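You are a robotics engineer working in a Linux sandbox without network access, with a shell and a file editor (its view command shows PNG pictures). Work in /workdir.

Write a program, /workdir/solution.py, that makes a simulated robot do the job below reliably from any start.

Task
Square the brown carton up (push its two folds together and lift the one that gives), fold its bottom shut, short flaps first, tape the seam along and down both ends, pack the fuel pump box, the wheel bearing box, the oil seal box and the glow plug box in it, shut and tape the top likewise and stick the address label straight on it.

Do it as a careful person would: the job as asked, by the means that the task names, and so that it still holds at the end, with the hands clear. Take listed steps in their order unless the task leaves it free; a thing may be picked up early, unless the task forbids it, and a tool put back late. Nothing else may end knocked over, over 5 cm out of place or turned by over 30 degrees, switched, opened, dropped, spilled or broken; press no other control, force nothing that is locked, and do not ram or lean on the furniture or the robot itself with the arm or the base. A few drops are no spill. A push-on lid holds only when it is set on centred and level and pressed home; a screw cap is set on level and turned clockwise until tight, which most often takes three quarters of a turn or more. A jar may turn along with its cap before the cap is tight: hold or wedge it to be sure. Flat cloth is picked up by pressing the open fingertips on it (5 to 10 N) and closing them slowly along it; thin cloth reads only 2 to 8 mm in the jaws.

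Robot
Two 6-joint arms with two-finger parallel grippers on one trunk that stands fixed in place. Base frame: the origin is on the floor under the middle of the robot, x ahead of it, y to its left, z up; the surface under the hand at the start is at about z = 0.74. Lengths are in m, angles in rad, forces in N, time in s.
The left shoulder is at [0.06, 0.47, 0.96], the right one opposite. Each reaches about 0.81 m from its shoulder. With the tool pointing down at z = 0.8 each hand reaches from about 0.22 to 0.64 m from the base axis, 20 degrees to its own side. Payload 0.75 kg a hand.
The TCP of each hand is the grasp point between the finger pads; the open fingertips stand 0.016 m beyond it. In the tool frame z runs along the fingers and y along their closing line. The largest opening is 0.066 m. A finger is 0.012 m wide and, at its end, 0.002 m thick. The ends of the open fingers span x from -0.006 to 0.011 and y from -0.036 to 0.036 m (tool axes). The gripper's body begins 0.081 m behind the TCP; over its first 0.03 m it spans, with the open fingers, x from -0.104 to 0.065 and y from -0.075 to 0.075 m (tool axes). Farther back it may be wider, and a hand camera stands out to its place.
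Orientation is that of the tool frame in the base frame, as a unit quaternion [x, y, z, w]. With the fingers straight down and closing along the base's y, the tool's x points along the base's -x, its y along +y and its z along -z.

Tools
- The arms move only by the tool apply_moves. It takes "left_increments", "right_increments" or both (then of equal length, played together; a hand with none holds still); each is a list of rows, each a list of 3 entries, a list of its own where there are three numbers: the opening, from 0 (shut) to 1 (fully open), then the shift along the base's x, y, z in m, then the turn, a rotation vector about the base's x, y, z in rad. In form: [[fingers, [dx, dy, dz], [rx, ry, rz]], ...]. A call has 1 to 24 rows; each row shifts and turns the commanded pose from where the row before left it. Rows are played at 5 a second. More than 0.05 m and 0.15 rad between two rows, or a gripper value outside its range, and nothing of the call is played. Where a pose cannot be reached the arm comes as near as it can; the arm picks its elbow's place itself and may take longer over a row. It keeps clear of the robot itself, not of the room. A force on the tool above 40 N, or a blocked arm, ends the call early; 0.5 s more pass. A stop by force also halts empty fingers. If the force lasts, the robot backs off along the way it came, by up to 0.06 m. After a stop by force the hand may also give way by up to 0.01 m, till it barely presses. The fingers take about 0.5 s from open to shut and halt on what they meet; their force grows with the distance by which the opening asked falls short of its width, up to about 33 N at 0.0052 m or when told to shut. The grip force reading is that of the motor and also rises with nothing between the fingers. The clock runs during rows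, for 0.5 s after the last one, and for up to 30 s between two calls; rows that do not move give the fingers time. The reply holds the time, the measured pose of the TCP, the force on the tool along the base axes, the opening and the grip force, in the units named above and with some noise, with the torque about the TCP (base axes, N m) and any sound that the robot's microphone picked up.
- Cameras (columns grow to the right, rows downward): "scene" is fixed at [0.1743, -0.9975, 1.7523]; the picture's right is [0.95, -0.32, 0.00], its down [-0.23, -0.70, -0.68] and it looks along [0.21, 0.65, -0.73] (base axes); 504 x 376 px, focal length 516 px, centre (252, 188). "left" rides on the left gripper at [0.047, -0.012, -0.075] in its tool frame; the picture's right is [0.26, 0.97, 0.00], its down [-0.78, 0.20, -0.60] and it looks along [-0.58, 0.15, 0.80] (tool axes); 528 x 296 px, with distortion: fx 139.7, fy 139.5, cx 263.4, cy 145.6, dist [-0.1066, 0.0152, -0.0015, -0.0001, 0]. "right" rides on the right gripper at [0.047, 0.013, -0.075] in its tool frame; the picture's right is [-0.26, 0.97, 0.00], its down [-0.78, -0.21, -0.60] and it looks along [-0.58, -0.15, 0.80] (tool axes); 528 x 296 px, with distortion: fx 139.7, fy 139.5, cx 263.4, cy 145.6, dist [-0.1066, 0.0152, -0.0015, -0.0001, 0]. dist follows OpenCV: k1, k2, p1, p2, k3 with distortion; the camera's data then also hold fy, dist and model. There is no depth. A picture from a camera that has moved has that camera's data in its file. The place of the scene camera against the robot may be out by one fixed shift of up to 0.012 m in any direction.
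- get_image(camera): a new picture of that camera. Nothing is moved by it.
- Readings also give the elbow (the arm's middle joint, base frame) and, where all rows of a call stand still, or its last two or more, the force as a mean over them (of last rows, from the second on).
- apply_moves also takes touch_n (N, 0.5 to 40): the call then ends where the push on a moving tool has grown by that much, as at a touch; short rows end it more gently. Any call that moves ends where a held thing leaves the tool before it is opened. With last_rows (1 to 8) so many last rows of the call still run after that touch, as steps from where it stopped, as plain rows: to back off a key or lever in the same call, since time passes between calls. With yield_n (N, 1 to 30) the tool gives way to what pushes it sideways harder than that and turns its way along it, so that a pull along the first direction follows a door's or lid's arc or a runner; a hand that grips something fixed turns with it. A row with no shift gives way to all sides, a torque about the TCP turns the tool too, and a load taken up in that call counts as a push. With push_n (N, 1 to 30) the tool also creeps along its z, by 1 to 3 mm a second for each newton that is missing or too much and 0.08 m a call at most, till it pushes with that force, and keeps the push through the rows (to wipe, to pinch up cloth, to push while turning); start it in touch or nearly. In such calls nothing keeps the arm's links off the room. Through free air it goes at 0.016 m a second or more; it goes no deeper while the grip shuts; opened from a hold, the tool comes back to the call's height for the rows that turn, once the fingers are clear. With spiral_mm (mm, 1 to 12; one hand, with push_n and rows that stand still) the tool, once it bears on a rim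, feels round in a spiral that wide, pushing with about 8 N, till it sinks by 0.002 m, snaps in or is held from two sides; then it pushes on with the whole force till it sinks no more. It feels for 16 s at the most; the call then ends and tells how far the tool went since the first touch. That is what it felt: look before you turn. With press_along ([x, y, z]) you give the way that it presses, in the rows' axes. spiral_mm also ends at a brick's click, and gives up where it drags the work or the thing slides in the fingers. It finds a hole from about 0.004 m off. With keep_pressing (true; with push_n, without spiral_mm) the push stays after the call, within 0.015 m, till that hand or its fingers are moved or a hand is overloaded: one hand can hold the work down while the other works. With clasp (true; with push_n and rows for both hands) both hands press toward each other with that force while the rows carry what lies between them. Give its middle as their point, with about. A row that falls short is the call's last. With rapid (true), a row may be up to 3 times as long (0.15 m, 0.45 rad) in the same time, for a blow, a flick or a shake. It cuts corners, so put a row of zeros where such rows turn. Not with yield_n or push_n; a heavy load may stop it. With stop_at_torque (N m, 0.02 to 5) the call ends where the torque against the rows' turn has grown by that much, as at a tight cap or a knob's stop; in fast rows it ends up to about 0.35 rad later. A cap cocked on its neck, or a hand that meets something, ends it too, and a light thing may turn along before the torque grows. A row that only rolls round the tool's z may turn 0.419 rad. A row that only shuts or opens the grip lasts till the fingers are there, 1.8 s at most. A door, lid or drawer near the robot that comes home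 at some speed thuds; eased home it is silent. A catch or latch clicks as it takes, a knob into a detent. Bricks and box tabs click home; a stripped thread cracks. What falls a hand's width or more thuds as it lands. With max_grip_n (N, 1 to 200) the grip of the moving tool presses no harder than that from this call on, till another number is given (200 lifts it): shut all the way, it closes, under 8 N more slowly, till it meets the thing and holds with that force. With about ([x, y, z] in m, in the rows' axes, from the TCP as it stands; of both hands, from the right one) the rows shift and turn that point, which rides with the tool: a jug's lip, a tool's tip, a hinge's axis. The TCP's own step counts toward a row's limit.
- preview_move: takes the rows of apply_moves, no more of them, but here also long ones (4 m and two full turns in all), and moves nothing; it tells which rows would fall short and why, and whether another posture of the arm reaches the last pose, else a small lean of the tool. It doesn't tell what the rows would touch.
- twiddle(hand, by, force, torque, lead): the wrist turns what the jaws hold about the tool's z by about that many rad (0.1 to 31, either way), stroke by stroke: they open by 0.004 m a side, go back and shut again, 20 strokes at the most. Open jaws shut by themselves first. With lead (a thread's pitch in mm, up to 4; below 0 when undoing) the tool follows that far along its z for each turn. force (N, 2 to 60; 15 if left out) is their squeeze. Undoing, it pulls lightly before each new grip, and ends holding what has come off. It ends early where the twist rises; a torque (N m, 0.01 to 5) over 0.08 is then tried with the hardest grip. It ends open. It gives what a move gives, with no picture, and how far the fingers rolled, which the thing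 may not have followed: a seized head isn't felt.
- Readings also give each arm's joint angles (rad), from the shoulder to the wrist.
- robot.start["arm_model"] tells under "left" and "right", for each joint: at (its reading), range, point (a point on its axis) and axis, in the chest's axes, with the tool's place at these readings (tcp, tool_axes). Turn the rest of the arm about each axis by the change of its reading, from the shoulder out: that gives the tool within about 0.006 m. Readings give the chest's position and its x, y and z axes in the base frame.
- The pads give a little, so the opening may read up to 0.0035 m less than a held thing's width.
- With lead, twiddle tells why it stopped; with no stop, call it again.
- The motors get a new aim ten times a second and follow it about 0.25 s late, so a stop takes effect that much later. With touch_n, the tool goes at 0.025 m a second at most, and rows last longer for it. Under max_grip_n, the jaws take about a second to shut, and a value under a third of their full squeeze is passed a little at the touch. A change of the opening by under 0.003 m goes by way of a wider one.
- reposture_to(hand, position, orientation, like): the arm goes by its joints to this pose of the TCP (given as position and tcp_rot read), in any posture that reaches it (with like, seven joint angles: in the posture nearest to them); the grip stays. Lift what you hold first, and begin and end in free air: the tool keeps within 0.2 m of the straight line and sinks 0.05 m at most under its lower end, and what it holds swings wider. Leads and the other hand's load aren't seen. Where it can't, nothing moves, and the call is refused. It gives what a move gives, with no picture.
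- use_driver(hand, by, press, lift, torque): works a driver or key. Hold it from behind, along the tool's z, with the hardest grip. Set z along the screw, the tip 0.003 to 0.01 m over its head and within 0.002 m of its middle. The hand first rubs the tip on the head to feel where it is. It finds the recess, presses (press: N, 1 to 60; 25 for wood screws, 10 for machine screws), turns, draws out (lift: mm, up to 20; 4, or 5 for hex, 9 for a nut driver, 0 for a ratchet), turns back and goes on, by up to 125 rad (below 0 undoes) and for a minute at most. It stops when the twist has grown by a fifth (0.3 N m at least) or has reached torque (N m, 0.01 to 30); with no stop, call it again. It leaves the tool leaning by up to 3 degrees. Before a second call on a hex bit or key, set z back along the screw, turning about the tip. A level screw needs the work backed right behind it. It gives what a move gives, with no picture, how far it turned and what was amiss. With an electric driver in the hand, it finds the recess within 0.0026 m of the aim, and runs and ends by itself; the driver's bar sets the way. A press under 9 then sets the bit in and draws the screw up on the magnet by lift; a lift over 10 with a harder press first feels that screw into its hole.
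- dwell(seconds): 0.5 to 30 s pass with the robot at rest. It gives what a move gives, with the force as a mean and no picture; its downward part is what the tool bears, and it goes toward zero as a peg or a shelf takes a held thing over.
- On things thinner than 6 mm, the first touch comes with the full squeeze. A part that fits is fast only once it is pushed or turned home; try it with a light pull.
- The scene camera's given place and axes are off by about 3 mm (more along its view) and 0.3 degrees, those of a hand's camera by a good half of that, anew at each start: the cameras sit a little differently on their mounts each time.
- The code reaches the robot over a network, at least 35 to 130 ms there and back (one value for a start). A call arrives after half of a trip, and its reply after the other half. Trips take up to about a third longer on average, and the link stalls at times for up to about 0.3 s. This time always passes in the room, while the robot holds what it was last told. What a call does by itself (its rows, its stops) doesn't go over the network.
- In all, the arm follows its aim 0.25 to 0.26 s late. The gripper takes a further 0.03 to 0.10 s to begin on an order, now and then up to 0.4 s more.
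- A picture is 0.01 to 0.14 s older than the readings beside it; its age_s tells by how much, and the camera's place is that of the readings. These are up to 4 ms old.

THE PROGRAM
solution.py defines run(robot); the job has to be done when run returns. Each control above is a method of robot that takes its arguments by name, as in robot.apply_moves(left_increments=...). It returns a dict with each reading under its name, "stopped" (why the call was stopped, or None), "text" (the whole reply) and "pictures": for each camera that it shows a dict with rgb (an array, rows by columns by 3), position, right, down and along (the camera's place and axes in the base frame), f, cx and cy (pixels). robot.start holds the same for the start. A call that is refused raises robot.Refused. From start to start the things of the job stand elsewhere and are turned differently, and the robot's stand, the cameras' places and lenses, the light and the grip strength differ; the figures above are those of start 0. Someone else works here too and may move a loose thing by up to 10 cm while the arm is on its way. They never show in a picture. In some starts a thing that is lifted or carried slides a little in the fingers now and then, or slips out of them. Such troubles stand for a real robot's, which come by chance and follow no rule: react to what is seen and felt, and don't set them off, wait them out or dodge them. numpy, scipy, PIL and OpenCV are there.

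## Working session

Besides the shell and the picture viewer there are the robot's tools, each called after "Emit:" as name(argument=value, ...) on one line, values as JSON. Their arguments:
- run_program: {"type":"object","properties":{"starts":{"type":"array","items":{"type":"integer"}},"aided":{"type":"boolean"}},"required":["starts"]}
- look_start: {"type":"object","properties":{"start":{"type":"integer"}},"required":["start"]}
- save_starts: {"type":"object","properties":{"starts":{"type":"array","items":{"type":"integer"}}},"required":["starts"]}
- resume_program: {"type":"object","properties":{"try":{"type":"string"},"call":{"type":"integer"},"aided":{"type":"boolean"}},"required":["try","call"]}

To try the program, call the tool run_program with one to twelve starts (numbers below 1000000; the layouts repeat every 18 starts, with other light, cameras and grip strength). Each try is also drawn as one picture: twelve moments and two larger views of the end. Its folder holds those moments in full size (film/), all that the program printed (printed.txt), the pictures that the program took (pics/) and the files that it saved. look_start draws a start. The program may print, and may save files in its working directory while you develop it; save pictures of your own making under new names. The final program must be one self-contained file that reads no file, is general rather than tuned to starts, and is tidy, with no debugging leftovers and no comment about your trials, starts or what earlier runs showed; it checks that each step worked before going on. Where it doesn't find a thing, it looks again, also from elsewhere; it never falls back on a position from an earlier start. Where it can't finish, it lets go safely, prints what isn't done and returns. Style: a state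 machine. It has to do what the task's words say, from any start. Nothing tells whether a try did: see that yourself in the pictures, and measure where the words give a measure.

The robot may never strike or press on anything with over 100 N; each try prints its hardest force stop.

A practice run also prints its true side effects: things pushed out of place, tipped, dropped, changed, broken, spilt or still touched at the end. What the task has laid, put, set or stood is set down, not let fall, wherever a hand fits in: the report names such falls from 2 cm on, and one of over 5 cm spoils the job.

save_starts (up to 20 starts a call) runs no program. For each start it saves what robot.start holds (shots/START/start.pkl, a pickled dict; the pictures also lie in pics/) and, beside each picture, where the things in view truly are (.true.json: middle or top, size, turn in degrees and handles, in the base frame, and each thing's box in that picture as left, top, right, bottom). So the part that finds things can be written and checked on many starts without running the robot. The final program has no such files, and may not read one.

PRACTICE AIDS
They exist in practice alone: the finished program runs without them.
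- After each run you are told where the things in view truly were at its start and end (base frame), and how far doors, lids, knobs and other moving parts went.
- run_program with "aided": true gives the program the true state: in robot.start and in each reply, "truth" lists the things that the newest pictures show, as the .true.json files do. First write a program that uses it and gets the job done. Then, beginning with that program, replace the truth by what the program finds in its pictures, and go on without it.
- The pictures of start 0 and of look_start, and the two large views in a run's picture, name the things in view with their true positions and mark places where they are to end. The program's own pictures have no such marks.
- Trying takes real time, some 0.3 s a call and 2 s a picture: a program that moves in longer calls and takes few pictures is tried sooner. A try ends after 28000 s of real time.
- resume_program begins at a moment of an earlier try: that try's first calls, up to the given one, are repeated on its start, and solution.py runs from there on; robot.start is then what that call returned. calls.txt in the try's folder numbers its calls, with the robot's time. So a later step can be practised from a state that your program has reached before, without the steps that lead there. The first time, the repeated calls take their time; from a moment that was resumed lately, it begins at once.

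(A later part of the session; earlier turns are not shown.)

View /workdir/v/s0.png

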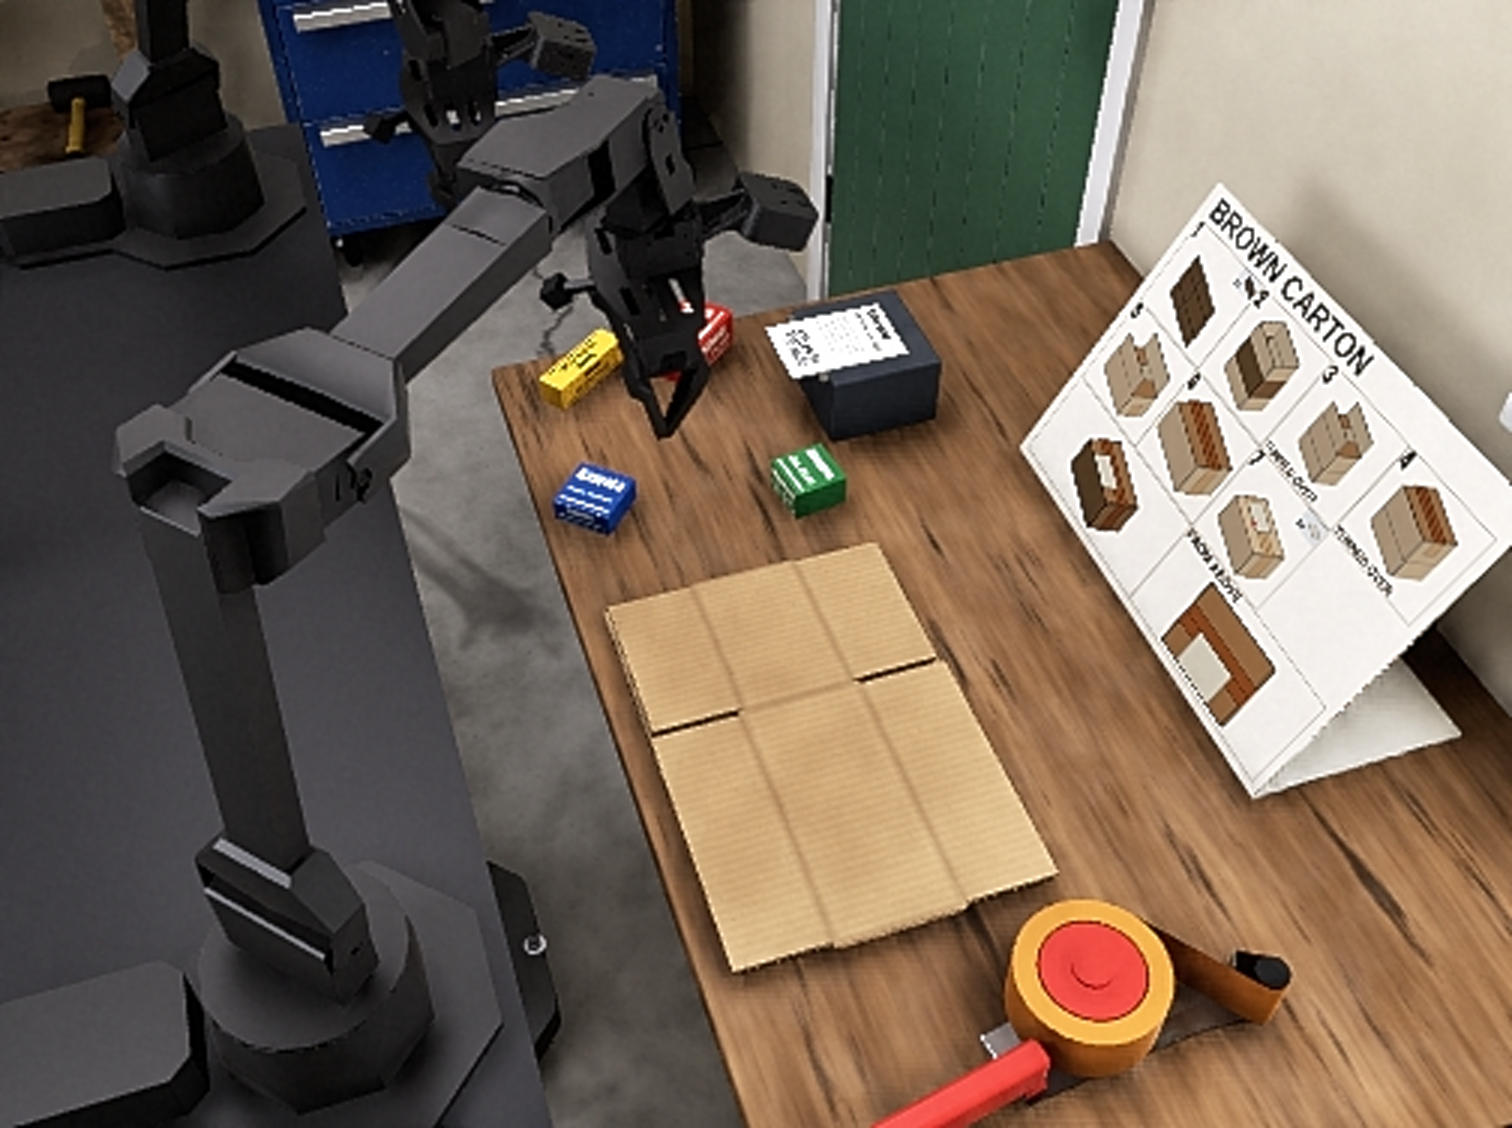

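View /workdir/v/grid0.png

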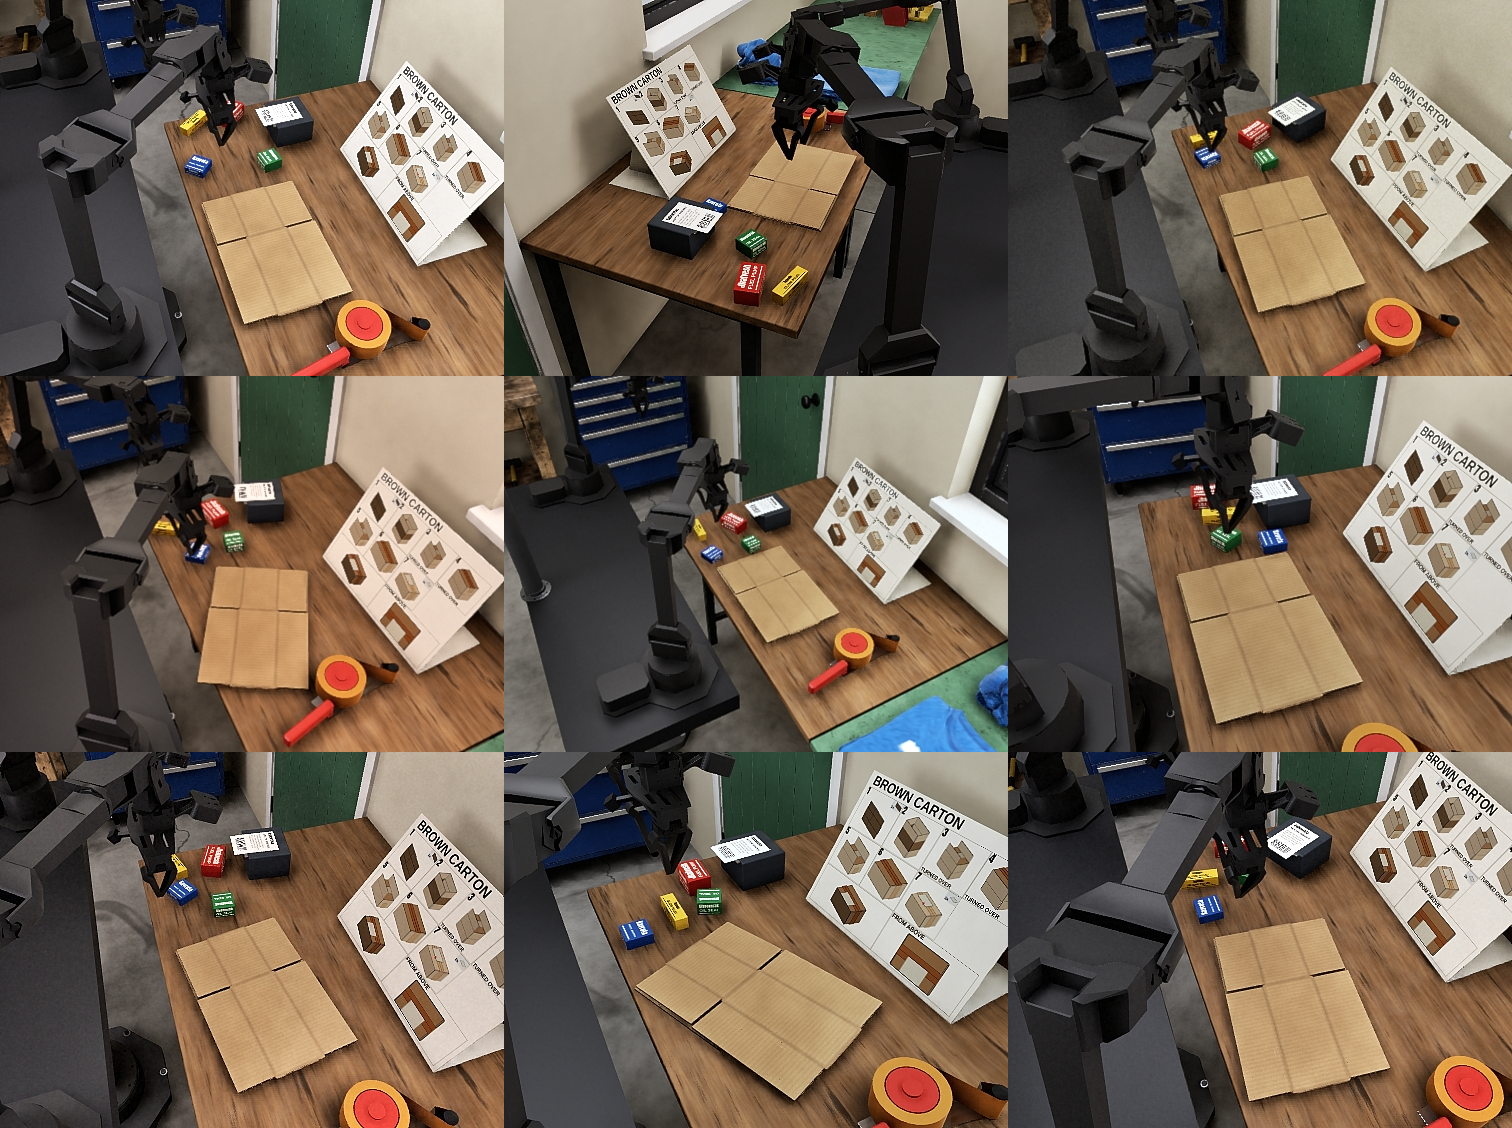

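View /workdir/v/grid1.png

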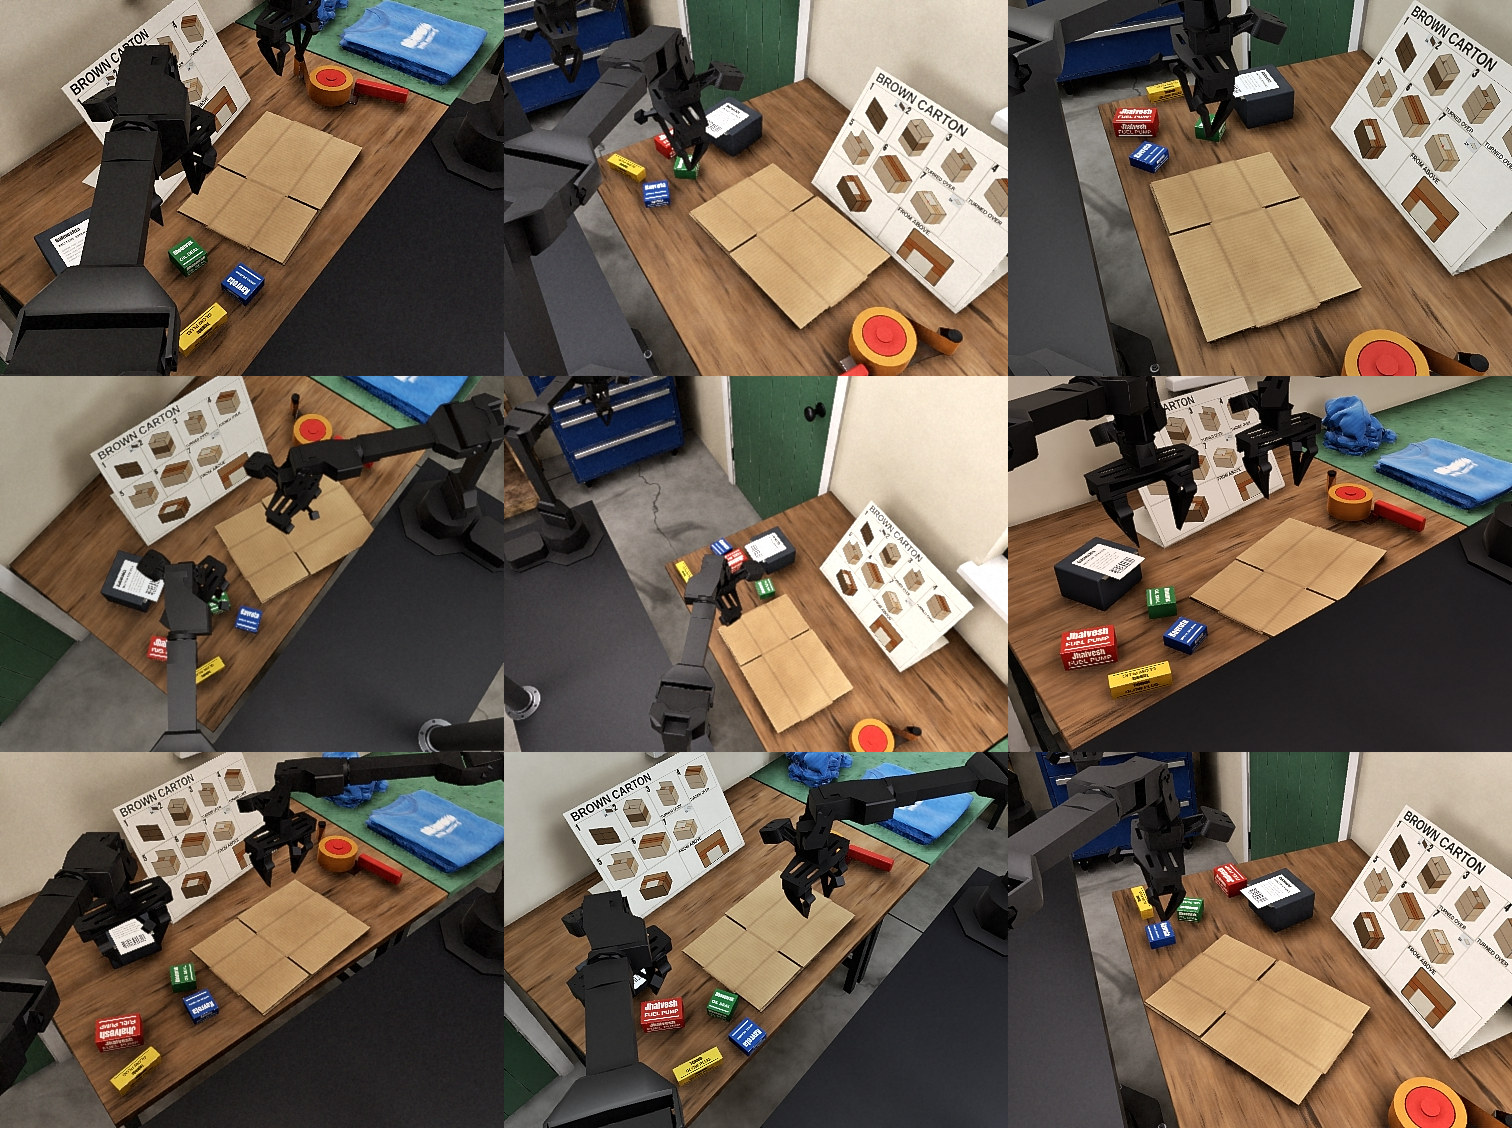

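```bash
cd /workdir; python3 -c "
import json,pickle
for i in range(18):
    T={}
    for c in ('scene','right','left'):
        for t in json.load(open(f'shots/{i}/pics/000_{c}.true.json'))['things']: T[t['name']]=t
    s=pickle.load(open(f'shots/{i}/start.pkl','rb'))
    print(i, 'cam',s['pictures']['scene']['position'], s['pictures']['scene']['f'], 'chest', s['chest position'], 'L',s['left_position'],'R',s['right_position'], s['arm_model']['left']['point'][1], s['arm_model']['right']['point'][1])
    for n,t in T.items():
        if 'flap' in n or 'wall' in n: continue
        print('    ',n,t.get('centre',t.get('top')),t['size'],t['yaw'])
"
```

```text
0 cam [ 0.1743 -0.9975  1.7523] 516.5 chest [0.0001, -0.0001, 0.9599] L [0.283, 0.0622, 1.0539] R [0.3559, -0.2192, 1.0689] [0.06, 0.47, 0.0] [0.06, -0.47, 0.0]
     fuel pump box [0.496, 0.192, 0.76] [0.085, 0.052, 0.04] 41.0
     brown carton inside [0.406, -0.223, 0.818] [0.208, 0.138] -90.0
     wheel bearing box [0.351, 0.012, 0.752] [0.056, 0.056, 0.024] -42.0
     oil seal box [0.542, -0.032, 0.756] [0.052, 0.052, 0.032] -81.0
     glow plug box [0.384, 0.192, 0.754] [0.095, 0.028, 0.028] -143.0
     address label [0.61, 0.083, 0.815] [0.076, 0.114, 0.0] -90.0
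1 cam [0.0639 0.9299 1.5372] 516.5 chest [-0.0002, -0.0001, 0.9599] L [0.3139, 0.1652, 1.0767] R [0.4515, -0.2491, 0.9694] [0.06, 0.47, 0.0] [0.06, -0.47, 0.0]
     brown carton [0.425, -0.127, 0.742] [0.22, 0.101, 0.004] -90.0
     fuel pump box [0.378, 0.225, 0.76] [0.085, 0.052, 0.04] -78.0
     brown carton inside [0.38, -0.127, 0.818] [0.208, 0.138] -90.0
     wheel bearing box [0.574, 0.017, 0.752] [0.056, 0.056, 0.024] 171.0
     oil seal box [0.428, 0.103, 0.756] [0.052, 0.052, 0.032] -112.0
     glow plug box [0.301, 0.192, 0.754] [0.095, 0.028, 0.028] -104.0
     address label [0.56, 0.133, 0.815] [0.076, 0.114, 0.0] -90.0
     red tape gun [0.464, -0.543, 0.769] [0.307, 0.125, 0.058] 10.0
2 cam [ 0.1364 -0.9745  1.7537] 516.5 chest [0.0, -0.0, 0.96] L [0.2836, 0.0578, 1.0707] R [0.3133, -0.1637, 1.0371] [0.06, 0.47, 0.0] [0.06, -0.47, 0.0]
     fuel pump box [0.52, 0.108, 0.76] [0.085, 0.052, 0.04] 25.0
     brown carton inside [0.426, -0.188, 0.818] [0.208, 0.138] -94.0
     wheel bearing box [0.366, 0.074, 0.752] [0.056, 0.056, 0.024] -168.0
     oil seal box [0.514, -0.001, 0.756] [0.052, 0.052, 0.032] -82.0
     glow plug box [0.387, 0.147, 0.754] [0.095, 0.028, 0.028] -177.0
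     address label [0.636, 0.106, 0.815] [0.076, 0.114, 0.0] -72.0
3 cam [ 0.1262 -0.9191  1.8142] 516.5 chest [0.0001, 0.0, 0.96] L [0.3299, 0.1271, 1.0451] R [0.3275, -0.1324, 1.0174] [0.06, 0.47, 0.0] [0.06, -0.47, 0.0]
     fuel pump box [0.51, 0.195, 0.76] [0.085, 0.052, 0.04] -82.0
     brown carton inside [0.458, -0.129, 0.818] [0.208, 0.138] -119.0
     wheel bearing box [0.407, 0.069, 0.752] [0.056, 0.056, 0.024] -130.0
     oil seal box [0.516, 0.065, 0.756] [0.052, 0.052, 0.032] -12.0
     glow plug box [0.351, 0.204, 0.754] [0.095, 0.028, 0.028] 145.0
     address label [0.633, 0.177, 0.815] [0.076, 0.114, 0.0] -110.0
     label feeder [0.658, 0.169, 0.777] [0.12, 0.118, 0.075] -110.0
4 cam [-0.1218 -1.2627  1.95  ] 516.5 chest [0.0001, 0.0001, 0.9599] L [0.3588, 0.6734, 0.9866] R [0.3058, -0.1777, 1.0745] [0.06, 0.47, 0.0] [0.06, -0.47, 0.0]
     brown carton [0.475, -0.177, 0.742] [0.22, 0.101, 0.004] -90.0
     fuel pump box [0.499, 0.108, 0.76] [0.085, 0.052, 0.04] -65.0
     brown carton inside [0.43, -0.177, 0.818] [0.208, 0.138] -90.0
     wheel bearing box [0.361, -0.005, 0.752] [0.056, 0.056, 0.024] 19.0
     oil seal box [0.504, -0.023, 0.756] [0.052, 0.052, 0.032] 6.0
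     glow plug box [0.37, 0.138, 0.754] [0.095, 0.028, 0.028] -94.0
     address label [0.61, 0.083, 0.815] [0.076, 0.114, 0.0] -90.0
5 cam [ 0.2478 -0.8505  1.4117] 454.9 chest [-0.0002, -0.0001, 0.96] L [0.2846, 0.0496, 1.0749] R [0.3645, -0.3132, 1.0252] [0.06, 0.47, 0.0] [0.06, -0.47, 0.0]
     fuel pump box [0.428, 0.136, 0.76] [0.085, 0.052, 0.04] -9.0
     brown carton inside [0.38, -0.227, 0.818] [0.208, 0.138] -90.0
     wheel bearing box [0.529, -0.08, 0.752] [0.056, 0.056, 0.024] -93.0
     oil seal box [0.429, -0.041, 0.756] [0.052, 0.052, 0.032] -59.0
     glow plug box [0.442, 0.051, 0.754] [0.095, 0.028, 0.028] 169.0
     address label [0.56, 0.033, 0.815] [0.076, 0.114, 0.0] -90.0
6 cam [ 0.3121 -0.7243  1.556 ] 450.9 chest [0.0001, 0.0001, 0.96] L [0.3356, 0.1103, 1.0031] R [0.3278, -0.1314, 1.0354] [0.06, 0.47, 0.0] [0.06, -0.47, 0.0]
     fuel pump box [0.494, 0.2, 0.76] [0.085, 0.052, 0.04] -114.0
     brown carton inside [0.432, -0.158, 0.818] [0.208, 0.138] -83.0
     wheel bearing box [0.39, 0.116, 0.752] [0.056, 0.056, 0.024] -63.0
     oil seal box [0.478, 0.039, 0.756] [0.052, 0.052, 0.032] 173.0
     glow plug box [0.392, 0.223, 0.754] [0.095, 0.028, 0.028] 106.0
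     address label [0.6, 0.175, 0.815] [0.076, 0.114, 0.0] -97.0
     label feeder [0.625, 0.172, 0.777] [0.12, 0.118, 0.075] -97.0
7 cam [ 0.1575 -0.755   1.421 ] 516.5 chest [0.0, 0.0002, 0.9601] L [0.3356, 0.1119, 1.0493] R [0.3275, -0.1311, 1.0382] [0.06, 0.47, 0.0] [0.06, -0.47, 0.0]
     fuel pump box [0.479, 0.196, 0.76] [0.085, 0.052, 0.04] 88.0
     brown carton inside [0.374, -0.138, 0.818] [0.208, 0.138] -67.0
     wheel bearing box [0.303, 0.066, 0.752] [0.056, 0.056, 0.024] -91.0
     oil seal box [0.476, 0.097, 0.756] [0.052, 0.052, 0.032] 156.0
     glow plug box [0.396, 0.1, 0.754] [0.095, 0.028, 0.028] -90.0
     address label [0.589, 0.177, 0.815] [0.076, 0.114, 0.0] -89.0
8 cam [ 0.1896 -0.5903  1.5202] 453.6 chest [0.0001, 0.0001, 0.96] L [0.3219, 0.1466, 1.0233] R [0.3344, -0.1133, 1.0406] [0.06, 0.47, 0.0] [0.06, -0.47, 0.0]
     fuel pump box [0.44, 0.286, 0.76] [0.085, 0.052, 0.04] 167.0
     brown carton inside [0.379, -0.099, 0.818] [0.208, 0.138] -97.0
     wheel bearing box [0.324, 0.098, 0.752] [0.056, 0.056, 0.024] 89.0
     oil seal box [0.437, 0.179, 0.756] [0.052, 0.052, 0.032] -123.0
     glow plug box [0.328, 0.198, 0.754] [0.095, 0.028, 0.028] -11.0
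     address label [0.561, 0.187, 0.815] [0.076, 0.114, 0.0] -66.0
     label feeder [0.585, 0.197, 0.777] [0.12, 0.118, 0.075] -66.0
9 cam [-0.0041  0.3902  1.5332] 496.7 chest [-0.0001, -0.0001, 0.9599] L [0.3342, 0.1161, 1.0417] R [0.4136, -0.2661, 1.0243] [0.06, 0.47, 0.0] [0.06, -0.47, 0.0]
     brown carton [0.4, -0.149, 0.742] [0.22, 0.101, 0.004] -85.0
     fuel pump box [0.417, 0.181, 0.76] [0.085, 0.052, 0.04] 72.0
     brown carton inside [0.356, -0.153, 0.818] [0.208, 0.138] -85.0
     wheel bearing box [0.298, 0.028, 0.752] [0.056, 0.056, 0.024] -1.0
     oil seal box [0.415, 0.045, 0.756] [0.052, 0.052, 0.032] -101.0
     glow plug box [0.3, 0.14, 0.754] [0.095, 0.028, 0.028] 82.0
     address label [0.539, 0.17, 0.815] [0.076, 0.114, 0.0] -105.0
     leaflet [0.676, -0.19, 0.873] [0.42, 0.193, 0.265] -81.0
10 cam [ 0.154  -0.7663  1.573 ] 477.8 chest [-0.0, -0.0002, 0.9599] L [0.2737, 0.0952, 1.0575] R [0.3672, -0.1987, 1.0235] [0.06, 0.47, 0.0] [0.06, -0.47, 0.0]
     fuel pump box [0.47, 0.12, 0.76] [0.085, 0.052, 0.04] 12.0
     brown carton inside [0.49, -0.197, 0.818] [0.208, 0.138] -83.0
     wheel bearing box [0.358, -0.015, 0.752] [0.056, 0.056, 0.024] -20.0
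     oil seal box [0.456, 0.023, 0.756] [0.052, 0.052, 0.032] 52.0
     glow plug box [0.332, 0.099, 0.754] [0.095, 0.028, 0.028] 115.0
     address label [0.583, 0.069, 0.815] [0.076, 0.114, 0.0] -75.0
     label feeder [0.608, 0.076, 0.777] [0.12, 0.118, 0.075] -75.0
11 cam [ 0.2209 -0.766   1.4288] 516.5 chest [0.0001, 0.0001, 0.96] L [0.2657, 0.1153, 1.0661] R [0.373, -0.1859, 0.9996] [0.06, 0.47, 0.0] [0.06, -0.47, 0.0]
     fuel pump box [0.316, 0.161, 0.76] [0.085, 0.052, 0.04] -22.0
     brown carton inside [0.38, -0.127, 0.818] [0.208, 0.138] -90.0
     wheel bearing box [0.316, 0.049, 0.752] [0.056, 0.056, 0.024] 42.0
     oil seal box [0.459, 0.092, 0.756] [0.052, 0.052, 0.032] 54.0
     glow plug box [0.412, 0.264, 0.754] [0.095, 0.028, 0.028] -177.0
     address label [0.56, 0.133, 0.815] [0.076, 0.114, 0.0] -90.0
12 cam [0.0992 0.2725 2.0337] 516.5 chest [0.0, 0.0, 0.9601] L [0.3341, 0.1158, 1.0505] R [0.3179, -0.1547, 1.0393] [0.06, 0.47, 0.0] [0.06, -0.47, 0.0]
     fuel pump box [0.407, 0.208, 0.76] [0.085, 0.052, 0.04] -153.0
     brown carton inside [0.334, -0.163, 0.818] [0.208, 0.138] -112.0
     wheel bearing box [0.298, 0.024, 0.752] [0.056, 0.056, 0.024] -158.0
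     oil seal box [0.388, 0.034, 0.756] [0.052, 0.052, 0.032] -123.0
     glow plug box [0.302, 0.192, 0.754] [0.095, 0.028, 0.028] 70.0
     address label [0.56, 0.119, 0.815] [0.076, 0.114, 0.0] -70.0
     label feeder [0.585, 0.127, 0.777] [0.12, 0.118, 0.075] -70.0
     leaflet [0.674, -0.203, 0.873] [0.42, 0.193, 0.265] -105.0
13 cam [ 0.1493 -0.6156  2.0245] 448.0 chest [0.0001, -0.0002, 0.96] L [0.3253, 0.718, 1.0544] R [0.3353, -0.1078, 1.0136] [0.06, 0.47, 0.0] [0.06, -0.47, 0.0]
     brown carton [0.475, -0.127, 0.742] [0.22, 0.101, 0.004] -90.0
     fuel pump box [0.505, 0.169, 0.76] [0.085, 0.052, 0.04] -177.0
     brown carton inside [0.43, -0.127, 0.818] [0.208, 0.138] -90.0
     wheel bearing box [0.499, 0.244, 0.752] [0.056, 0.056, 0.024] -80.0
     oil seal box [0.547, 0.025, 0.756] [0.052, 0.052, 0.032] 79.0
     glow plug box [0.346, 0.204, 0.754] [0.095, 0.028, 0.028] 92.0
     address label [0.61, 0.133, 0.815] [0.076, 0.114, 0.0] -90.0
14 cam [-0.2588  0.4172  1.3806] 516.5 chest [0.0, -0.0, 0.96] L [0.3254, 0.1393, 0.9988] R [0.3338, -0.1133, 0.9882] [0.06, 0.47, 0.0] [0.06, -0.47, 0.0]
     brown carton [0.349, -0.112, 0.742] [0.22, 0.101, 0.004] -74.0
     fuel pump box [0.413, 0.239, 0.76] [0.085, 0.052, 0.04] -115.0
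     brown carton inside [0.306, -0.124, 0.818] [0.208, 0.138] -74.0
     wheel bearing box [0.344, 0.093, 0.752] [0.056, 0.056, 0.024] -66.0
     oil seal box [0.446, 0.082, 0.756] [0.052, 0.052, 0.032] 154.0
     glow plug box [0.298, 0.206, 0.754] [0.095, 0.028, 0.028] 70.0
     address label [0.553, 0.129, 0.815] [0.076, 0.114, 0.0] -65.0
     label feeder [0.576, 0.139, 0.777] [0.12, 0.118, 0.075] -65.0
15 cam [-0.1334  0.3339  1.5416] 449.1 chest [0.0, -0.0002, 0.9601] L [0.3766, 0.1808, 0.9881] R [0.3879, -0.1519, 0.9715] [0.06, 0.47, 0.0] [0.06, -0.47, 0.0]
     brown carton [0.394, -0.104, 0.742] [0.22, 0.101, 0.004] -85.0
     fuel pump box [0.398, 0.248, 0.76] [0.085, 0.052, 0.04] 63.0
     brown carton inside [0.349, -0.108, 0.818] [0.208, 0.138] -85.0
     wheel bearing box [0.355, 0.085, 0.752] [0.056, 0.056, 0.024] 81.0
     oil seal box [0.44, 0.074, 0.756] [0.052, 0.052, 0.032] -26.0
     glow plug box [0.308, 0.261, 0.754] [0.095, 0.028, 0.028] 99.0
     address label [0.584, 0.118, 0.815] [0.076, 0.114, 0.0] -98.0
     label feeder [0.61, 0.114, 0.777] [0.12, 0.118, 0.075] -98.0
16 cam [0.0392 0.3876 1.5922] 441.0 chest [0.0001, -0.0002, 0.96] L [0.4212, 0.247, 0.9903] R [0.3366, -0.1032, 0.9915] [0.06, 0.47, 0.0] [0.06, -0.47, 0.0]
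     brown carton [0.475, -0.077, 0.742] [0.22, 0.101, 0.004] -90.0
     fuel pump box [0.494, 0.179, 0.76] [0.085, 0.052, 0.04] -130.0
     brown carton inside [0.43, -0.077, 0.818] [0.208, 0.138] -90.0
     wheel bearing box [0.329, 0.095, 0.752] [0.056, 0.056, 0.024] 90.0
     oil seal box [0.417, 0.077, 0.756] [0.052, 0.052, 0.032] -160.0
     glow plug box [0.358, 0.207, 0.754] [0.095, 0.028, 0.028] -109.0
     address label [0.61, 0.183, 0.815] [0.076, 0.114, 0.0] -90.0
     label feeder [0.636, 0.183, 0.777] [0.12, 0.118, 0.075] -90.0
17 cam [ 0.236  -0.7507  1.4863] 477.6 chest [-0.0, -0.0001, 0.96] L [0.2606, 0.1264, 1.0721] R [0.317, -0.1563, 1.0187] [0.06, 0.47, 0.0] [0.06, -0.47, 0.0]
     fuel pump box [0.538, 0.199, 0.76] [0.085, 0.052, 0.04] 98.0
     brown carton inside [0.376, -0.154, 0.818] [0.208, 0.138] -59.0
     wheel bearing box [0.326, 0.071, 0.752] [0.056, 0.056, 0.024] -90.0
     oil seal box [0.414, 0.127, 0.756] [0.052, 0.052, 0.032] 150.0
     glow plug box [0.313, 0.199, 0.754] [0.095, 0.028, 0.028] 93.0
     address label [0.587, 0.053, 0.815] [0.076, 0.114, 0.0] -79.0
     label feeder [0.612, 0.058, 0.777] [0.12, 0.118, 0.075] -79.0
```

```bash
cd /workdir; python3 -c "
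import cv2, numpy as np
def cr(i,x0,y0,x1,y1,s):
    im=cv2.imread(f'shots/{i}/pics/000_scene.png')[y0:y1,x0:x1]
    return cv2.resize(im,None,fx=s,fy=s,interpolation=cv2.INTER_CUBIC)
a=cr(7,300,0,504,280,4)
b=cr(11,315,0,504,280,4)
cv2.imwrite('v/card.png',np.hstack([a,b]))
a=cr(3,270,260,420,376,5); b=cr(4,280,220,430,336,5); c=cr(9,280,30,430,146,5); d=cr(15,280,50,430,166,5)
cv2.imwrite('v/gun.png',np.vstack([np.hstack([a,b]),np.hstack([c,d])]))
"
```

```text
(no output)
```

View /workdir/v/card.png

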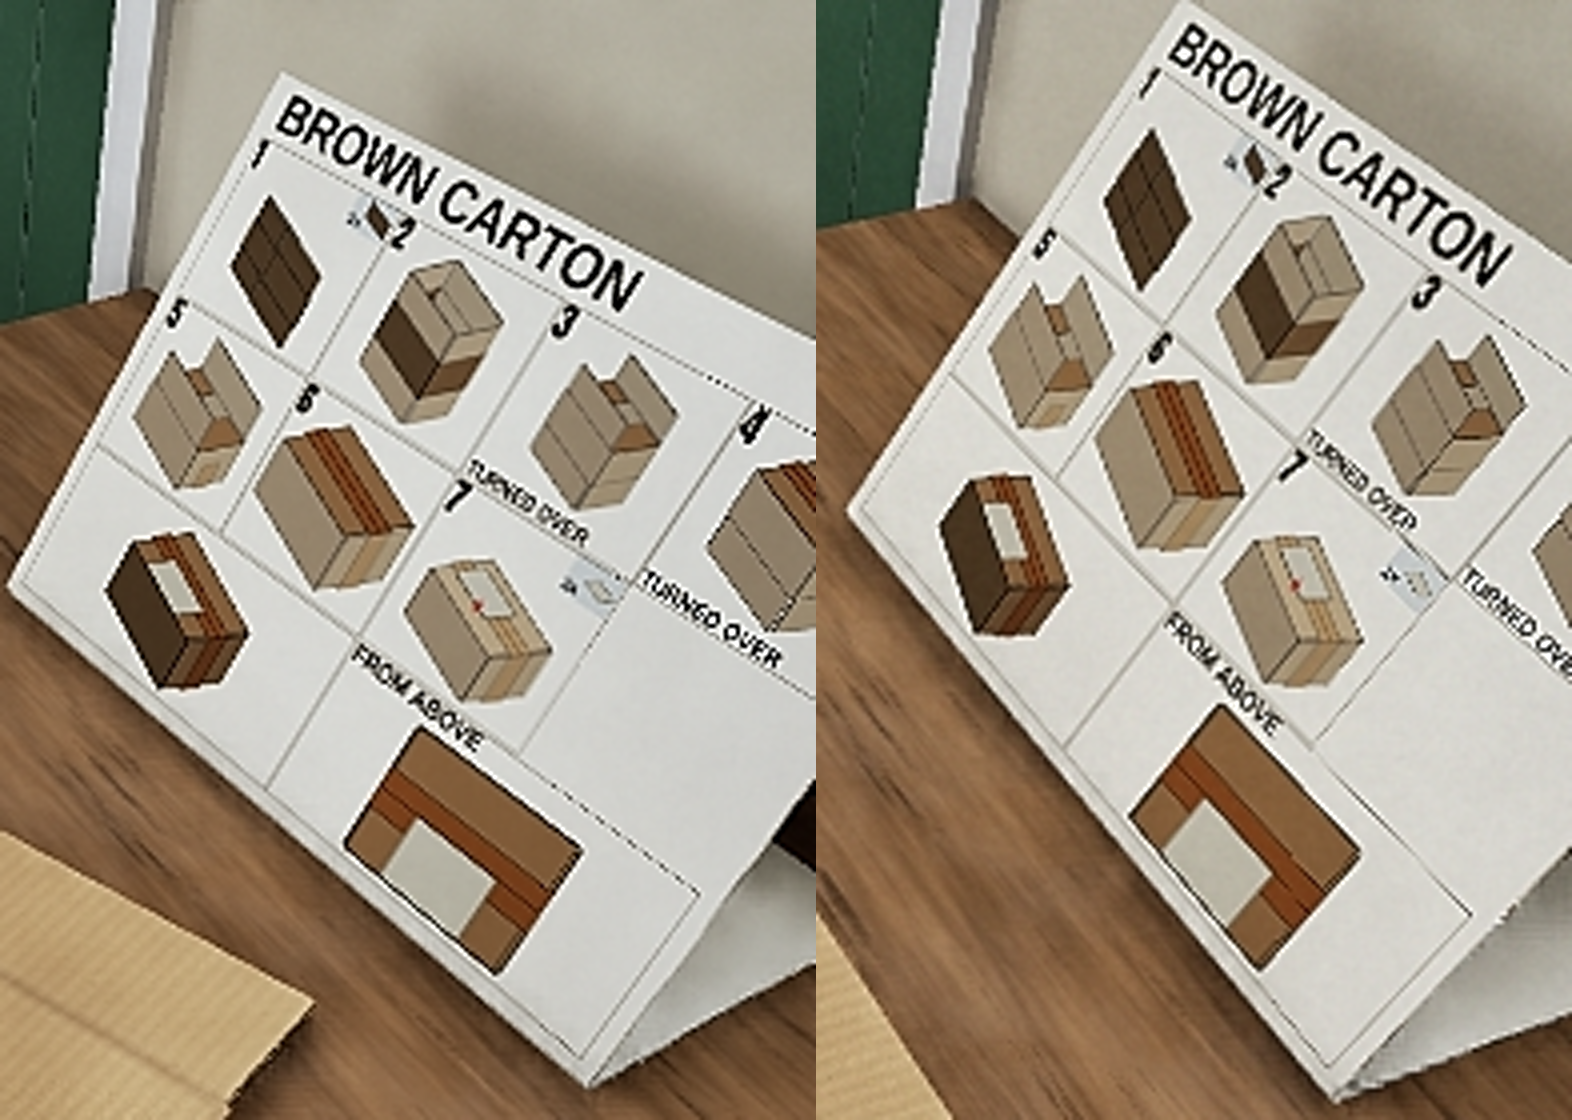

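View /workdir/v/gun.png

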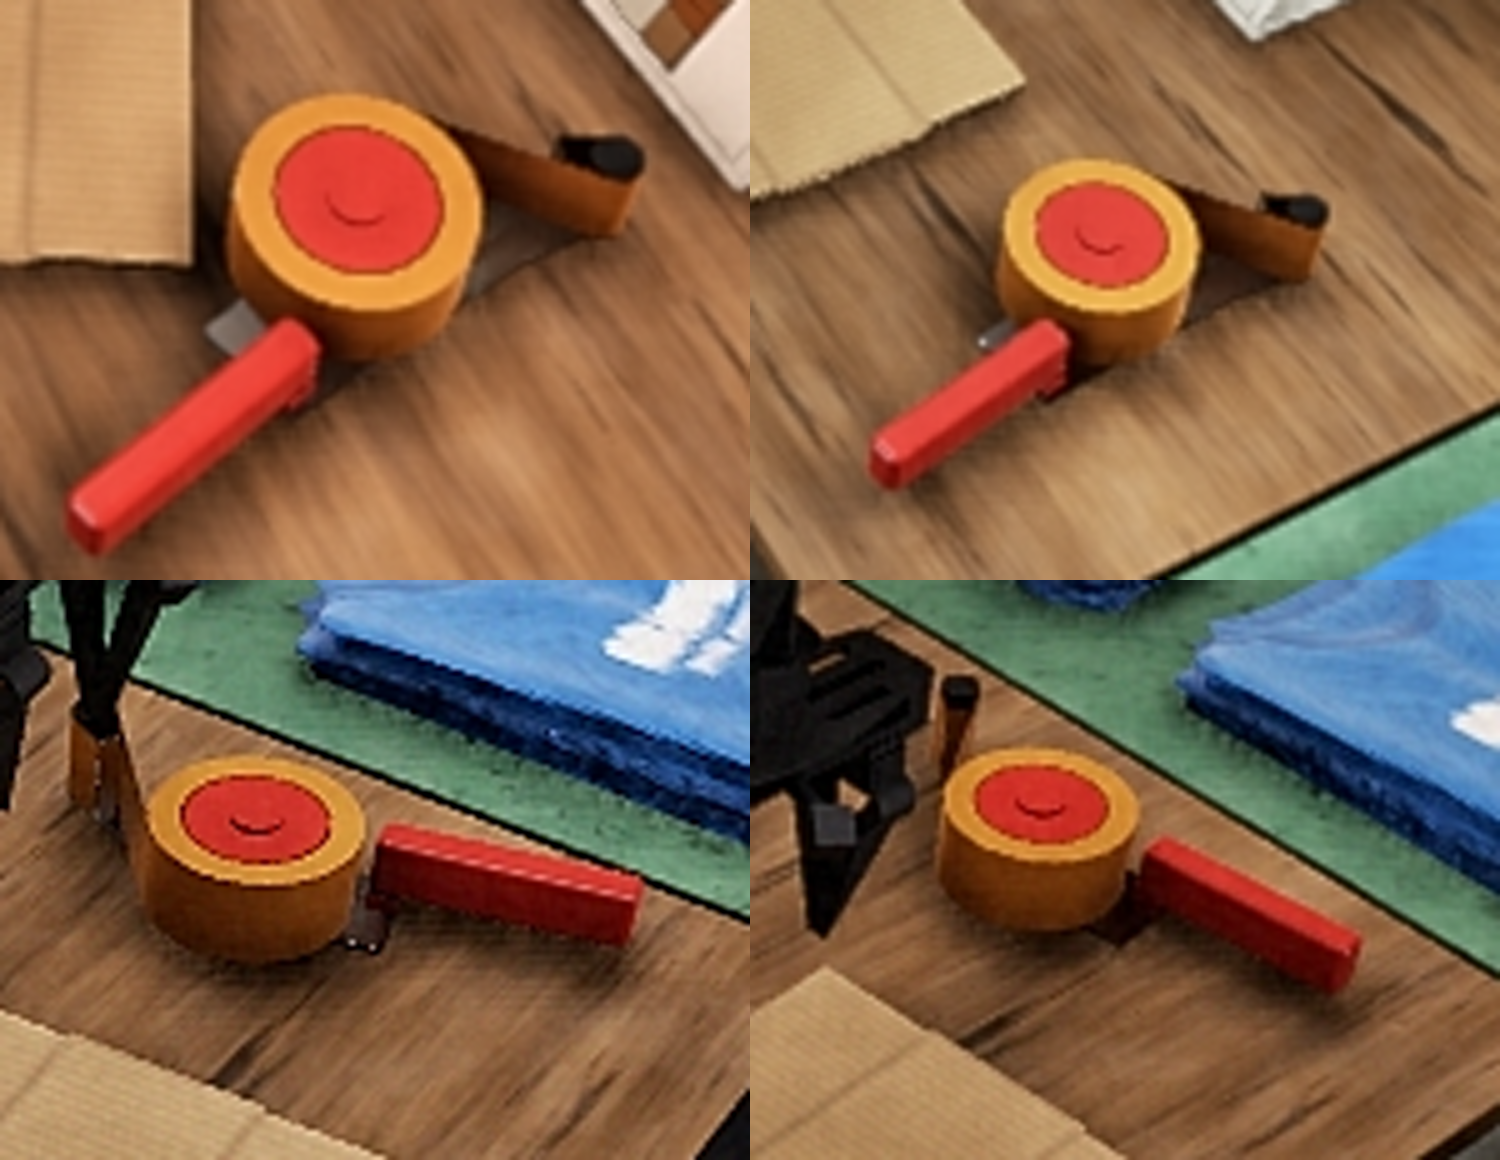

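```bash
mkdir -p /workdir/dev && cd /workdir/dev && cat > kin.py <<'EOF'
import numpy as np
from scipy.spatial.transform import Rotation as Rot
SIGN={'left':-1.0,'right':1.0}
SH={'left':np.array([0.06,0.47,0.96]),'right':np.array([0.06,-0.47,0.96])}
UP=np.hypot(0.3,0.06); OFF=np.arctan2(0.06,0.3); FORE=0.3; HAND=0.2
LIM=np.array([[-3.054,3.054],[-1.815,1.2217],[0.035,3.106],[-3.054,3.054],[-1.8326,2.199],[-3.054,3.054]])
def Rz(a):
    c,s=np.cos(a),np.sin(a); return np.array([[c,-s,0],[s,c,0],[0,0,1.]])
def Ry(a):
    c,s=np.cos(a),np.sin(a); return np.array([[c,0,s],[0,1.,0],[-s,0,c]])
def Rx(a):
    c,s=np.cos(a),np.sin(a); return np.array([[1.,0,0],[0,c,-s],[0,s,c]])
def six(q):
    q=np.asarray(q,float)
    return q if len(q)==6 else q[[0,1,3,4,5,6]]
def fk(side,q,full=False):
    q=six(q); s=SIGN[side]
    R0=Rz(s*q[0]); e=SH[side]+R0@Ry(q[1]+OFF)@[0,0,UP]
    R1=R0@Ry(q[1]+q[2]); w=e+R1@[0,0,FORE]
    R=R1@Rz(s*q[3])@Ry(q[4])@Rz(s*q[5])
    p=w+R@[0,0,HAND]
    return (p,R,e,w) if full else (p,R)
def ik(side,p,R,margin=0.0):
    s=SIGN[side]; w=np.asarray(p)-R[:,2]*HAND-SH[side]
    az=np.arctan2(w[1],w[0]); r=np.hypot(w[0],w[1]); d=np.linalg.norm(w)
    c=(d*d-UP*UP-FORE*FORE)/(2*UP*FORE)
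    if abs(c)>1: return []
    b=np.arccos(c); a=np.arctan2(r,w[2])-np.arctan2(FORE*np.sin(b),UP+FORE*np.cos(b))
    q1=a-OFF; q2=b+OFF
    M=(Rz(az)@Ry(q1+q2)).T@R
    out=[]
    for sg in (1,-1):
        q4=sg*np.arccos(np.clip(M[2,2],-1,1))
        q3=np.arctan2(sg*M[1,2],sg*M[0,2]); q5=np.arctan2(sg*M[2,1],-sg*M[2,0])
        q=np.array([s*az,q1,q2,s*q3,q4,s*q5])
        if np.all(q>=LIM[:,0]+margin) and np.all(q<=LIM[:,1]-margin): out.append(q)
    return out
if __name__=='__main__':
    import pickle
    for i in range(0,18,3):
        st=pickle.load(open(f'../shots/{i}/start.pkl','rb'))
        for sd in ('left','right'):
            q=st[sd+'_joint angles']; p,R=fk(sd,q)
            print(i,sd,np.round(p-st[sd+'_position'],4),np.round(Rot.from_matrix(R.T@Rot.from_quat(st[sd+'_tcp_rot']).as_matrix()).as_rotvec(),3),np.round(ik(sd,p,R)[0]-six(q),4))
EOF
python3 kin.py; cd ..; python3 -c "
import cv2, numpy as np
a=[cv2.resize(cv2.imread(f'shots/{i}/pics/000_{c}.png'),None,fx=1.5,fy=1.5,interpolation=cv2.INTER_CUBIC) for i in (1,9) for c in ('left','right')]
cv2.imwrite('v/h.png',np.vstack([np.hstack(a[:2]),np.hstack(a[2:])]))
"
```

```text
0 left [ 0.0001 -0.0006  0.0004] [-0.003 -0.002 -0.002] [ 0. -0.  0.  0.  0.  0.]
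0 right [-0.0002  0.0003  0.0001] [ 0.    -0.001 -0.001] [ 0. -0.  0.  0.  0.  0.]
3 left [ 0.     -0.     -0.0003] [ 0.    -0.003 -0.001] [-0.  0. -0. -0.  0. -0.]
3 right [ 0.0001  0.0003 -0.0008] [-0.    -0.001  0.   ] [ 0. -0.  0. -0.  0. -0.]
6 left [ 0.0006  0.     -0.0009] [ 0.001 -0.001  0.001] [ 0.  0.  0. -0. -0.  0.]
6 right [ 0.0001  0.0003 -0.0004] [0.    0.    0.001] [ 0. -0.  0. -0. -0. -0.]
9 left [ 0.0007 -0.0005 -0.0002] [-0.002  0.    -0.   ] [-0. -0.  0. -0.  0.  0.]
9 right [ 0.      0.0004 -0.0006] [-0.001 -0.001 -0.   ] [ 0. -0.  0. -0. -0.  0.]
12 left [ 0.0007 -0.0001 -0.0004] [-0.     0.    -0.001] [ 0. -0.  0.  0.  0.  0.]
12 right [ 0.0001  0.     -0.0005] [ 0.    -0.001 -0.001] [-0. -0. -0. -0.  0. -0.]
15 left [ 0.0002 -0.0001 -0.0003] [ 0.001 -0.001 -0.001] [ 0. -0.  0. -0. -0.  0.]
15 right [ 0.0003  0.0001 -0.0008] [-0.    -0.001  0.   ] [ 0. -0.  0.  0.  0.  0.]
```

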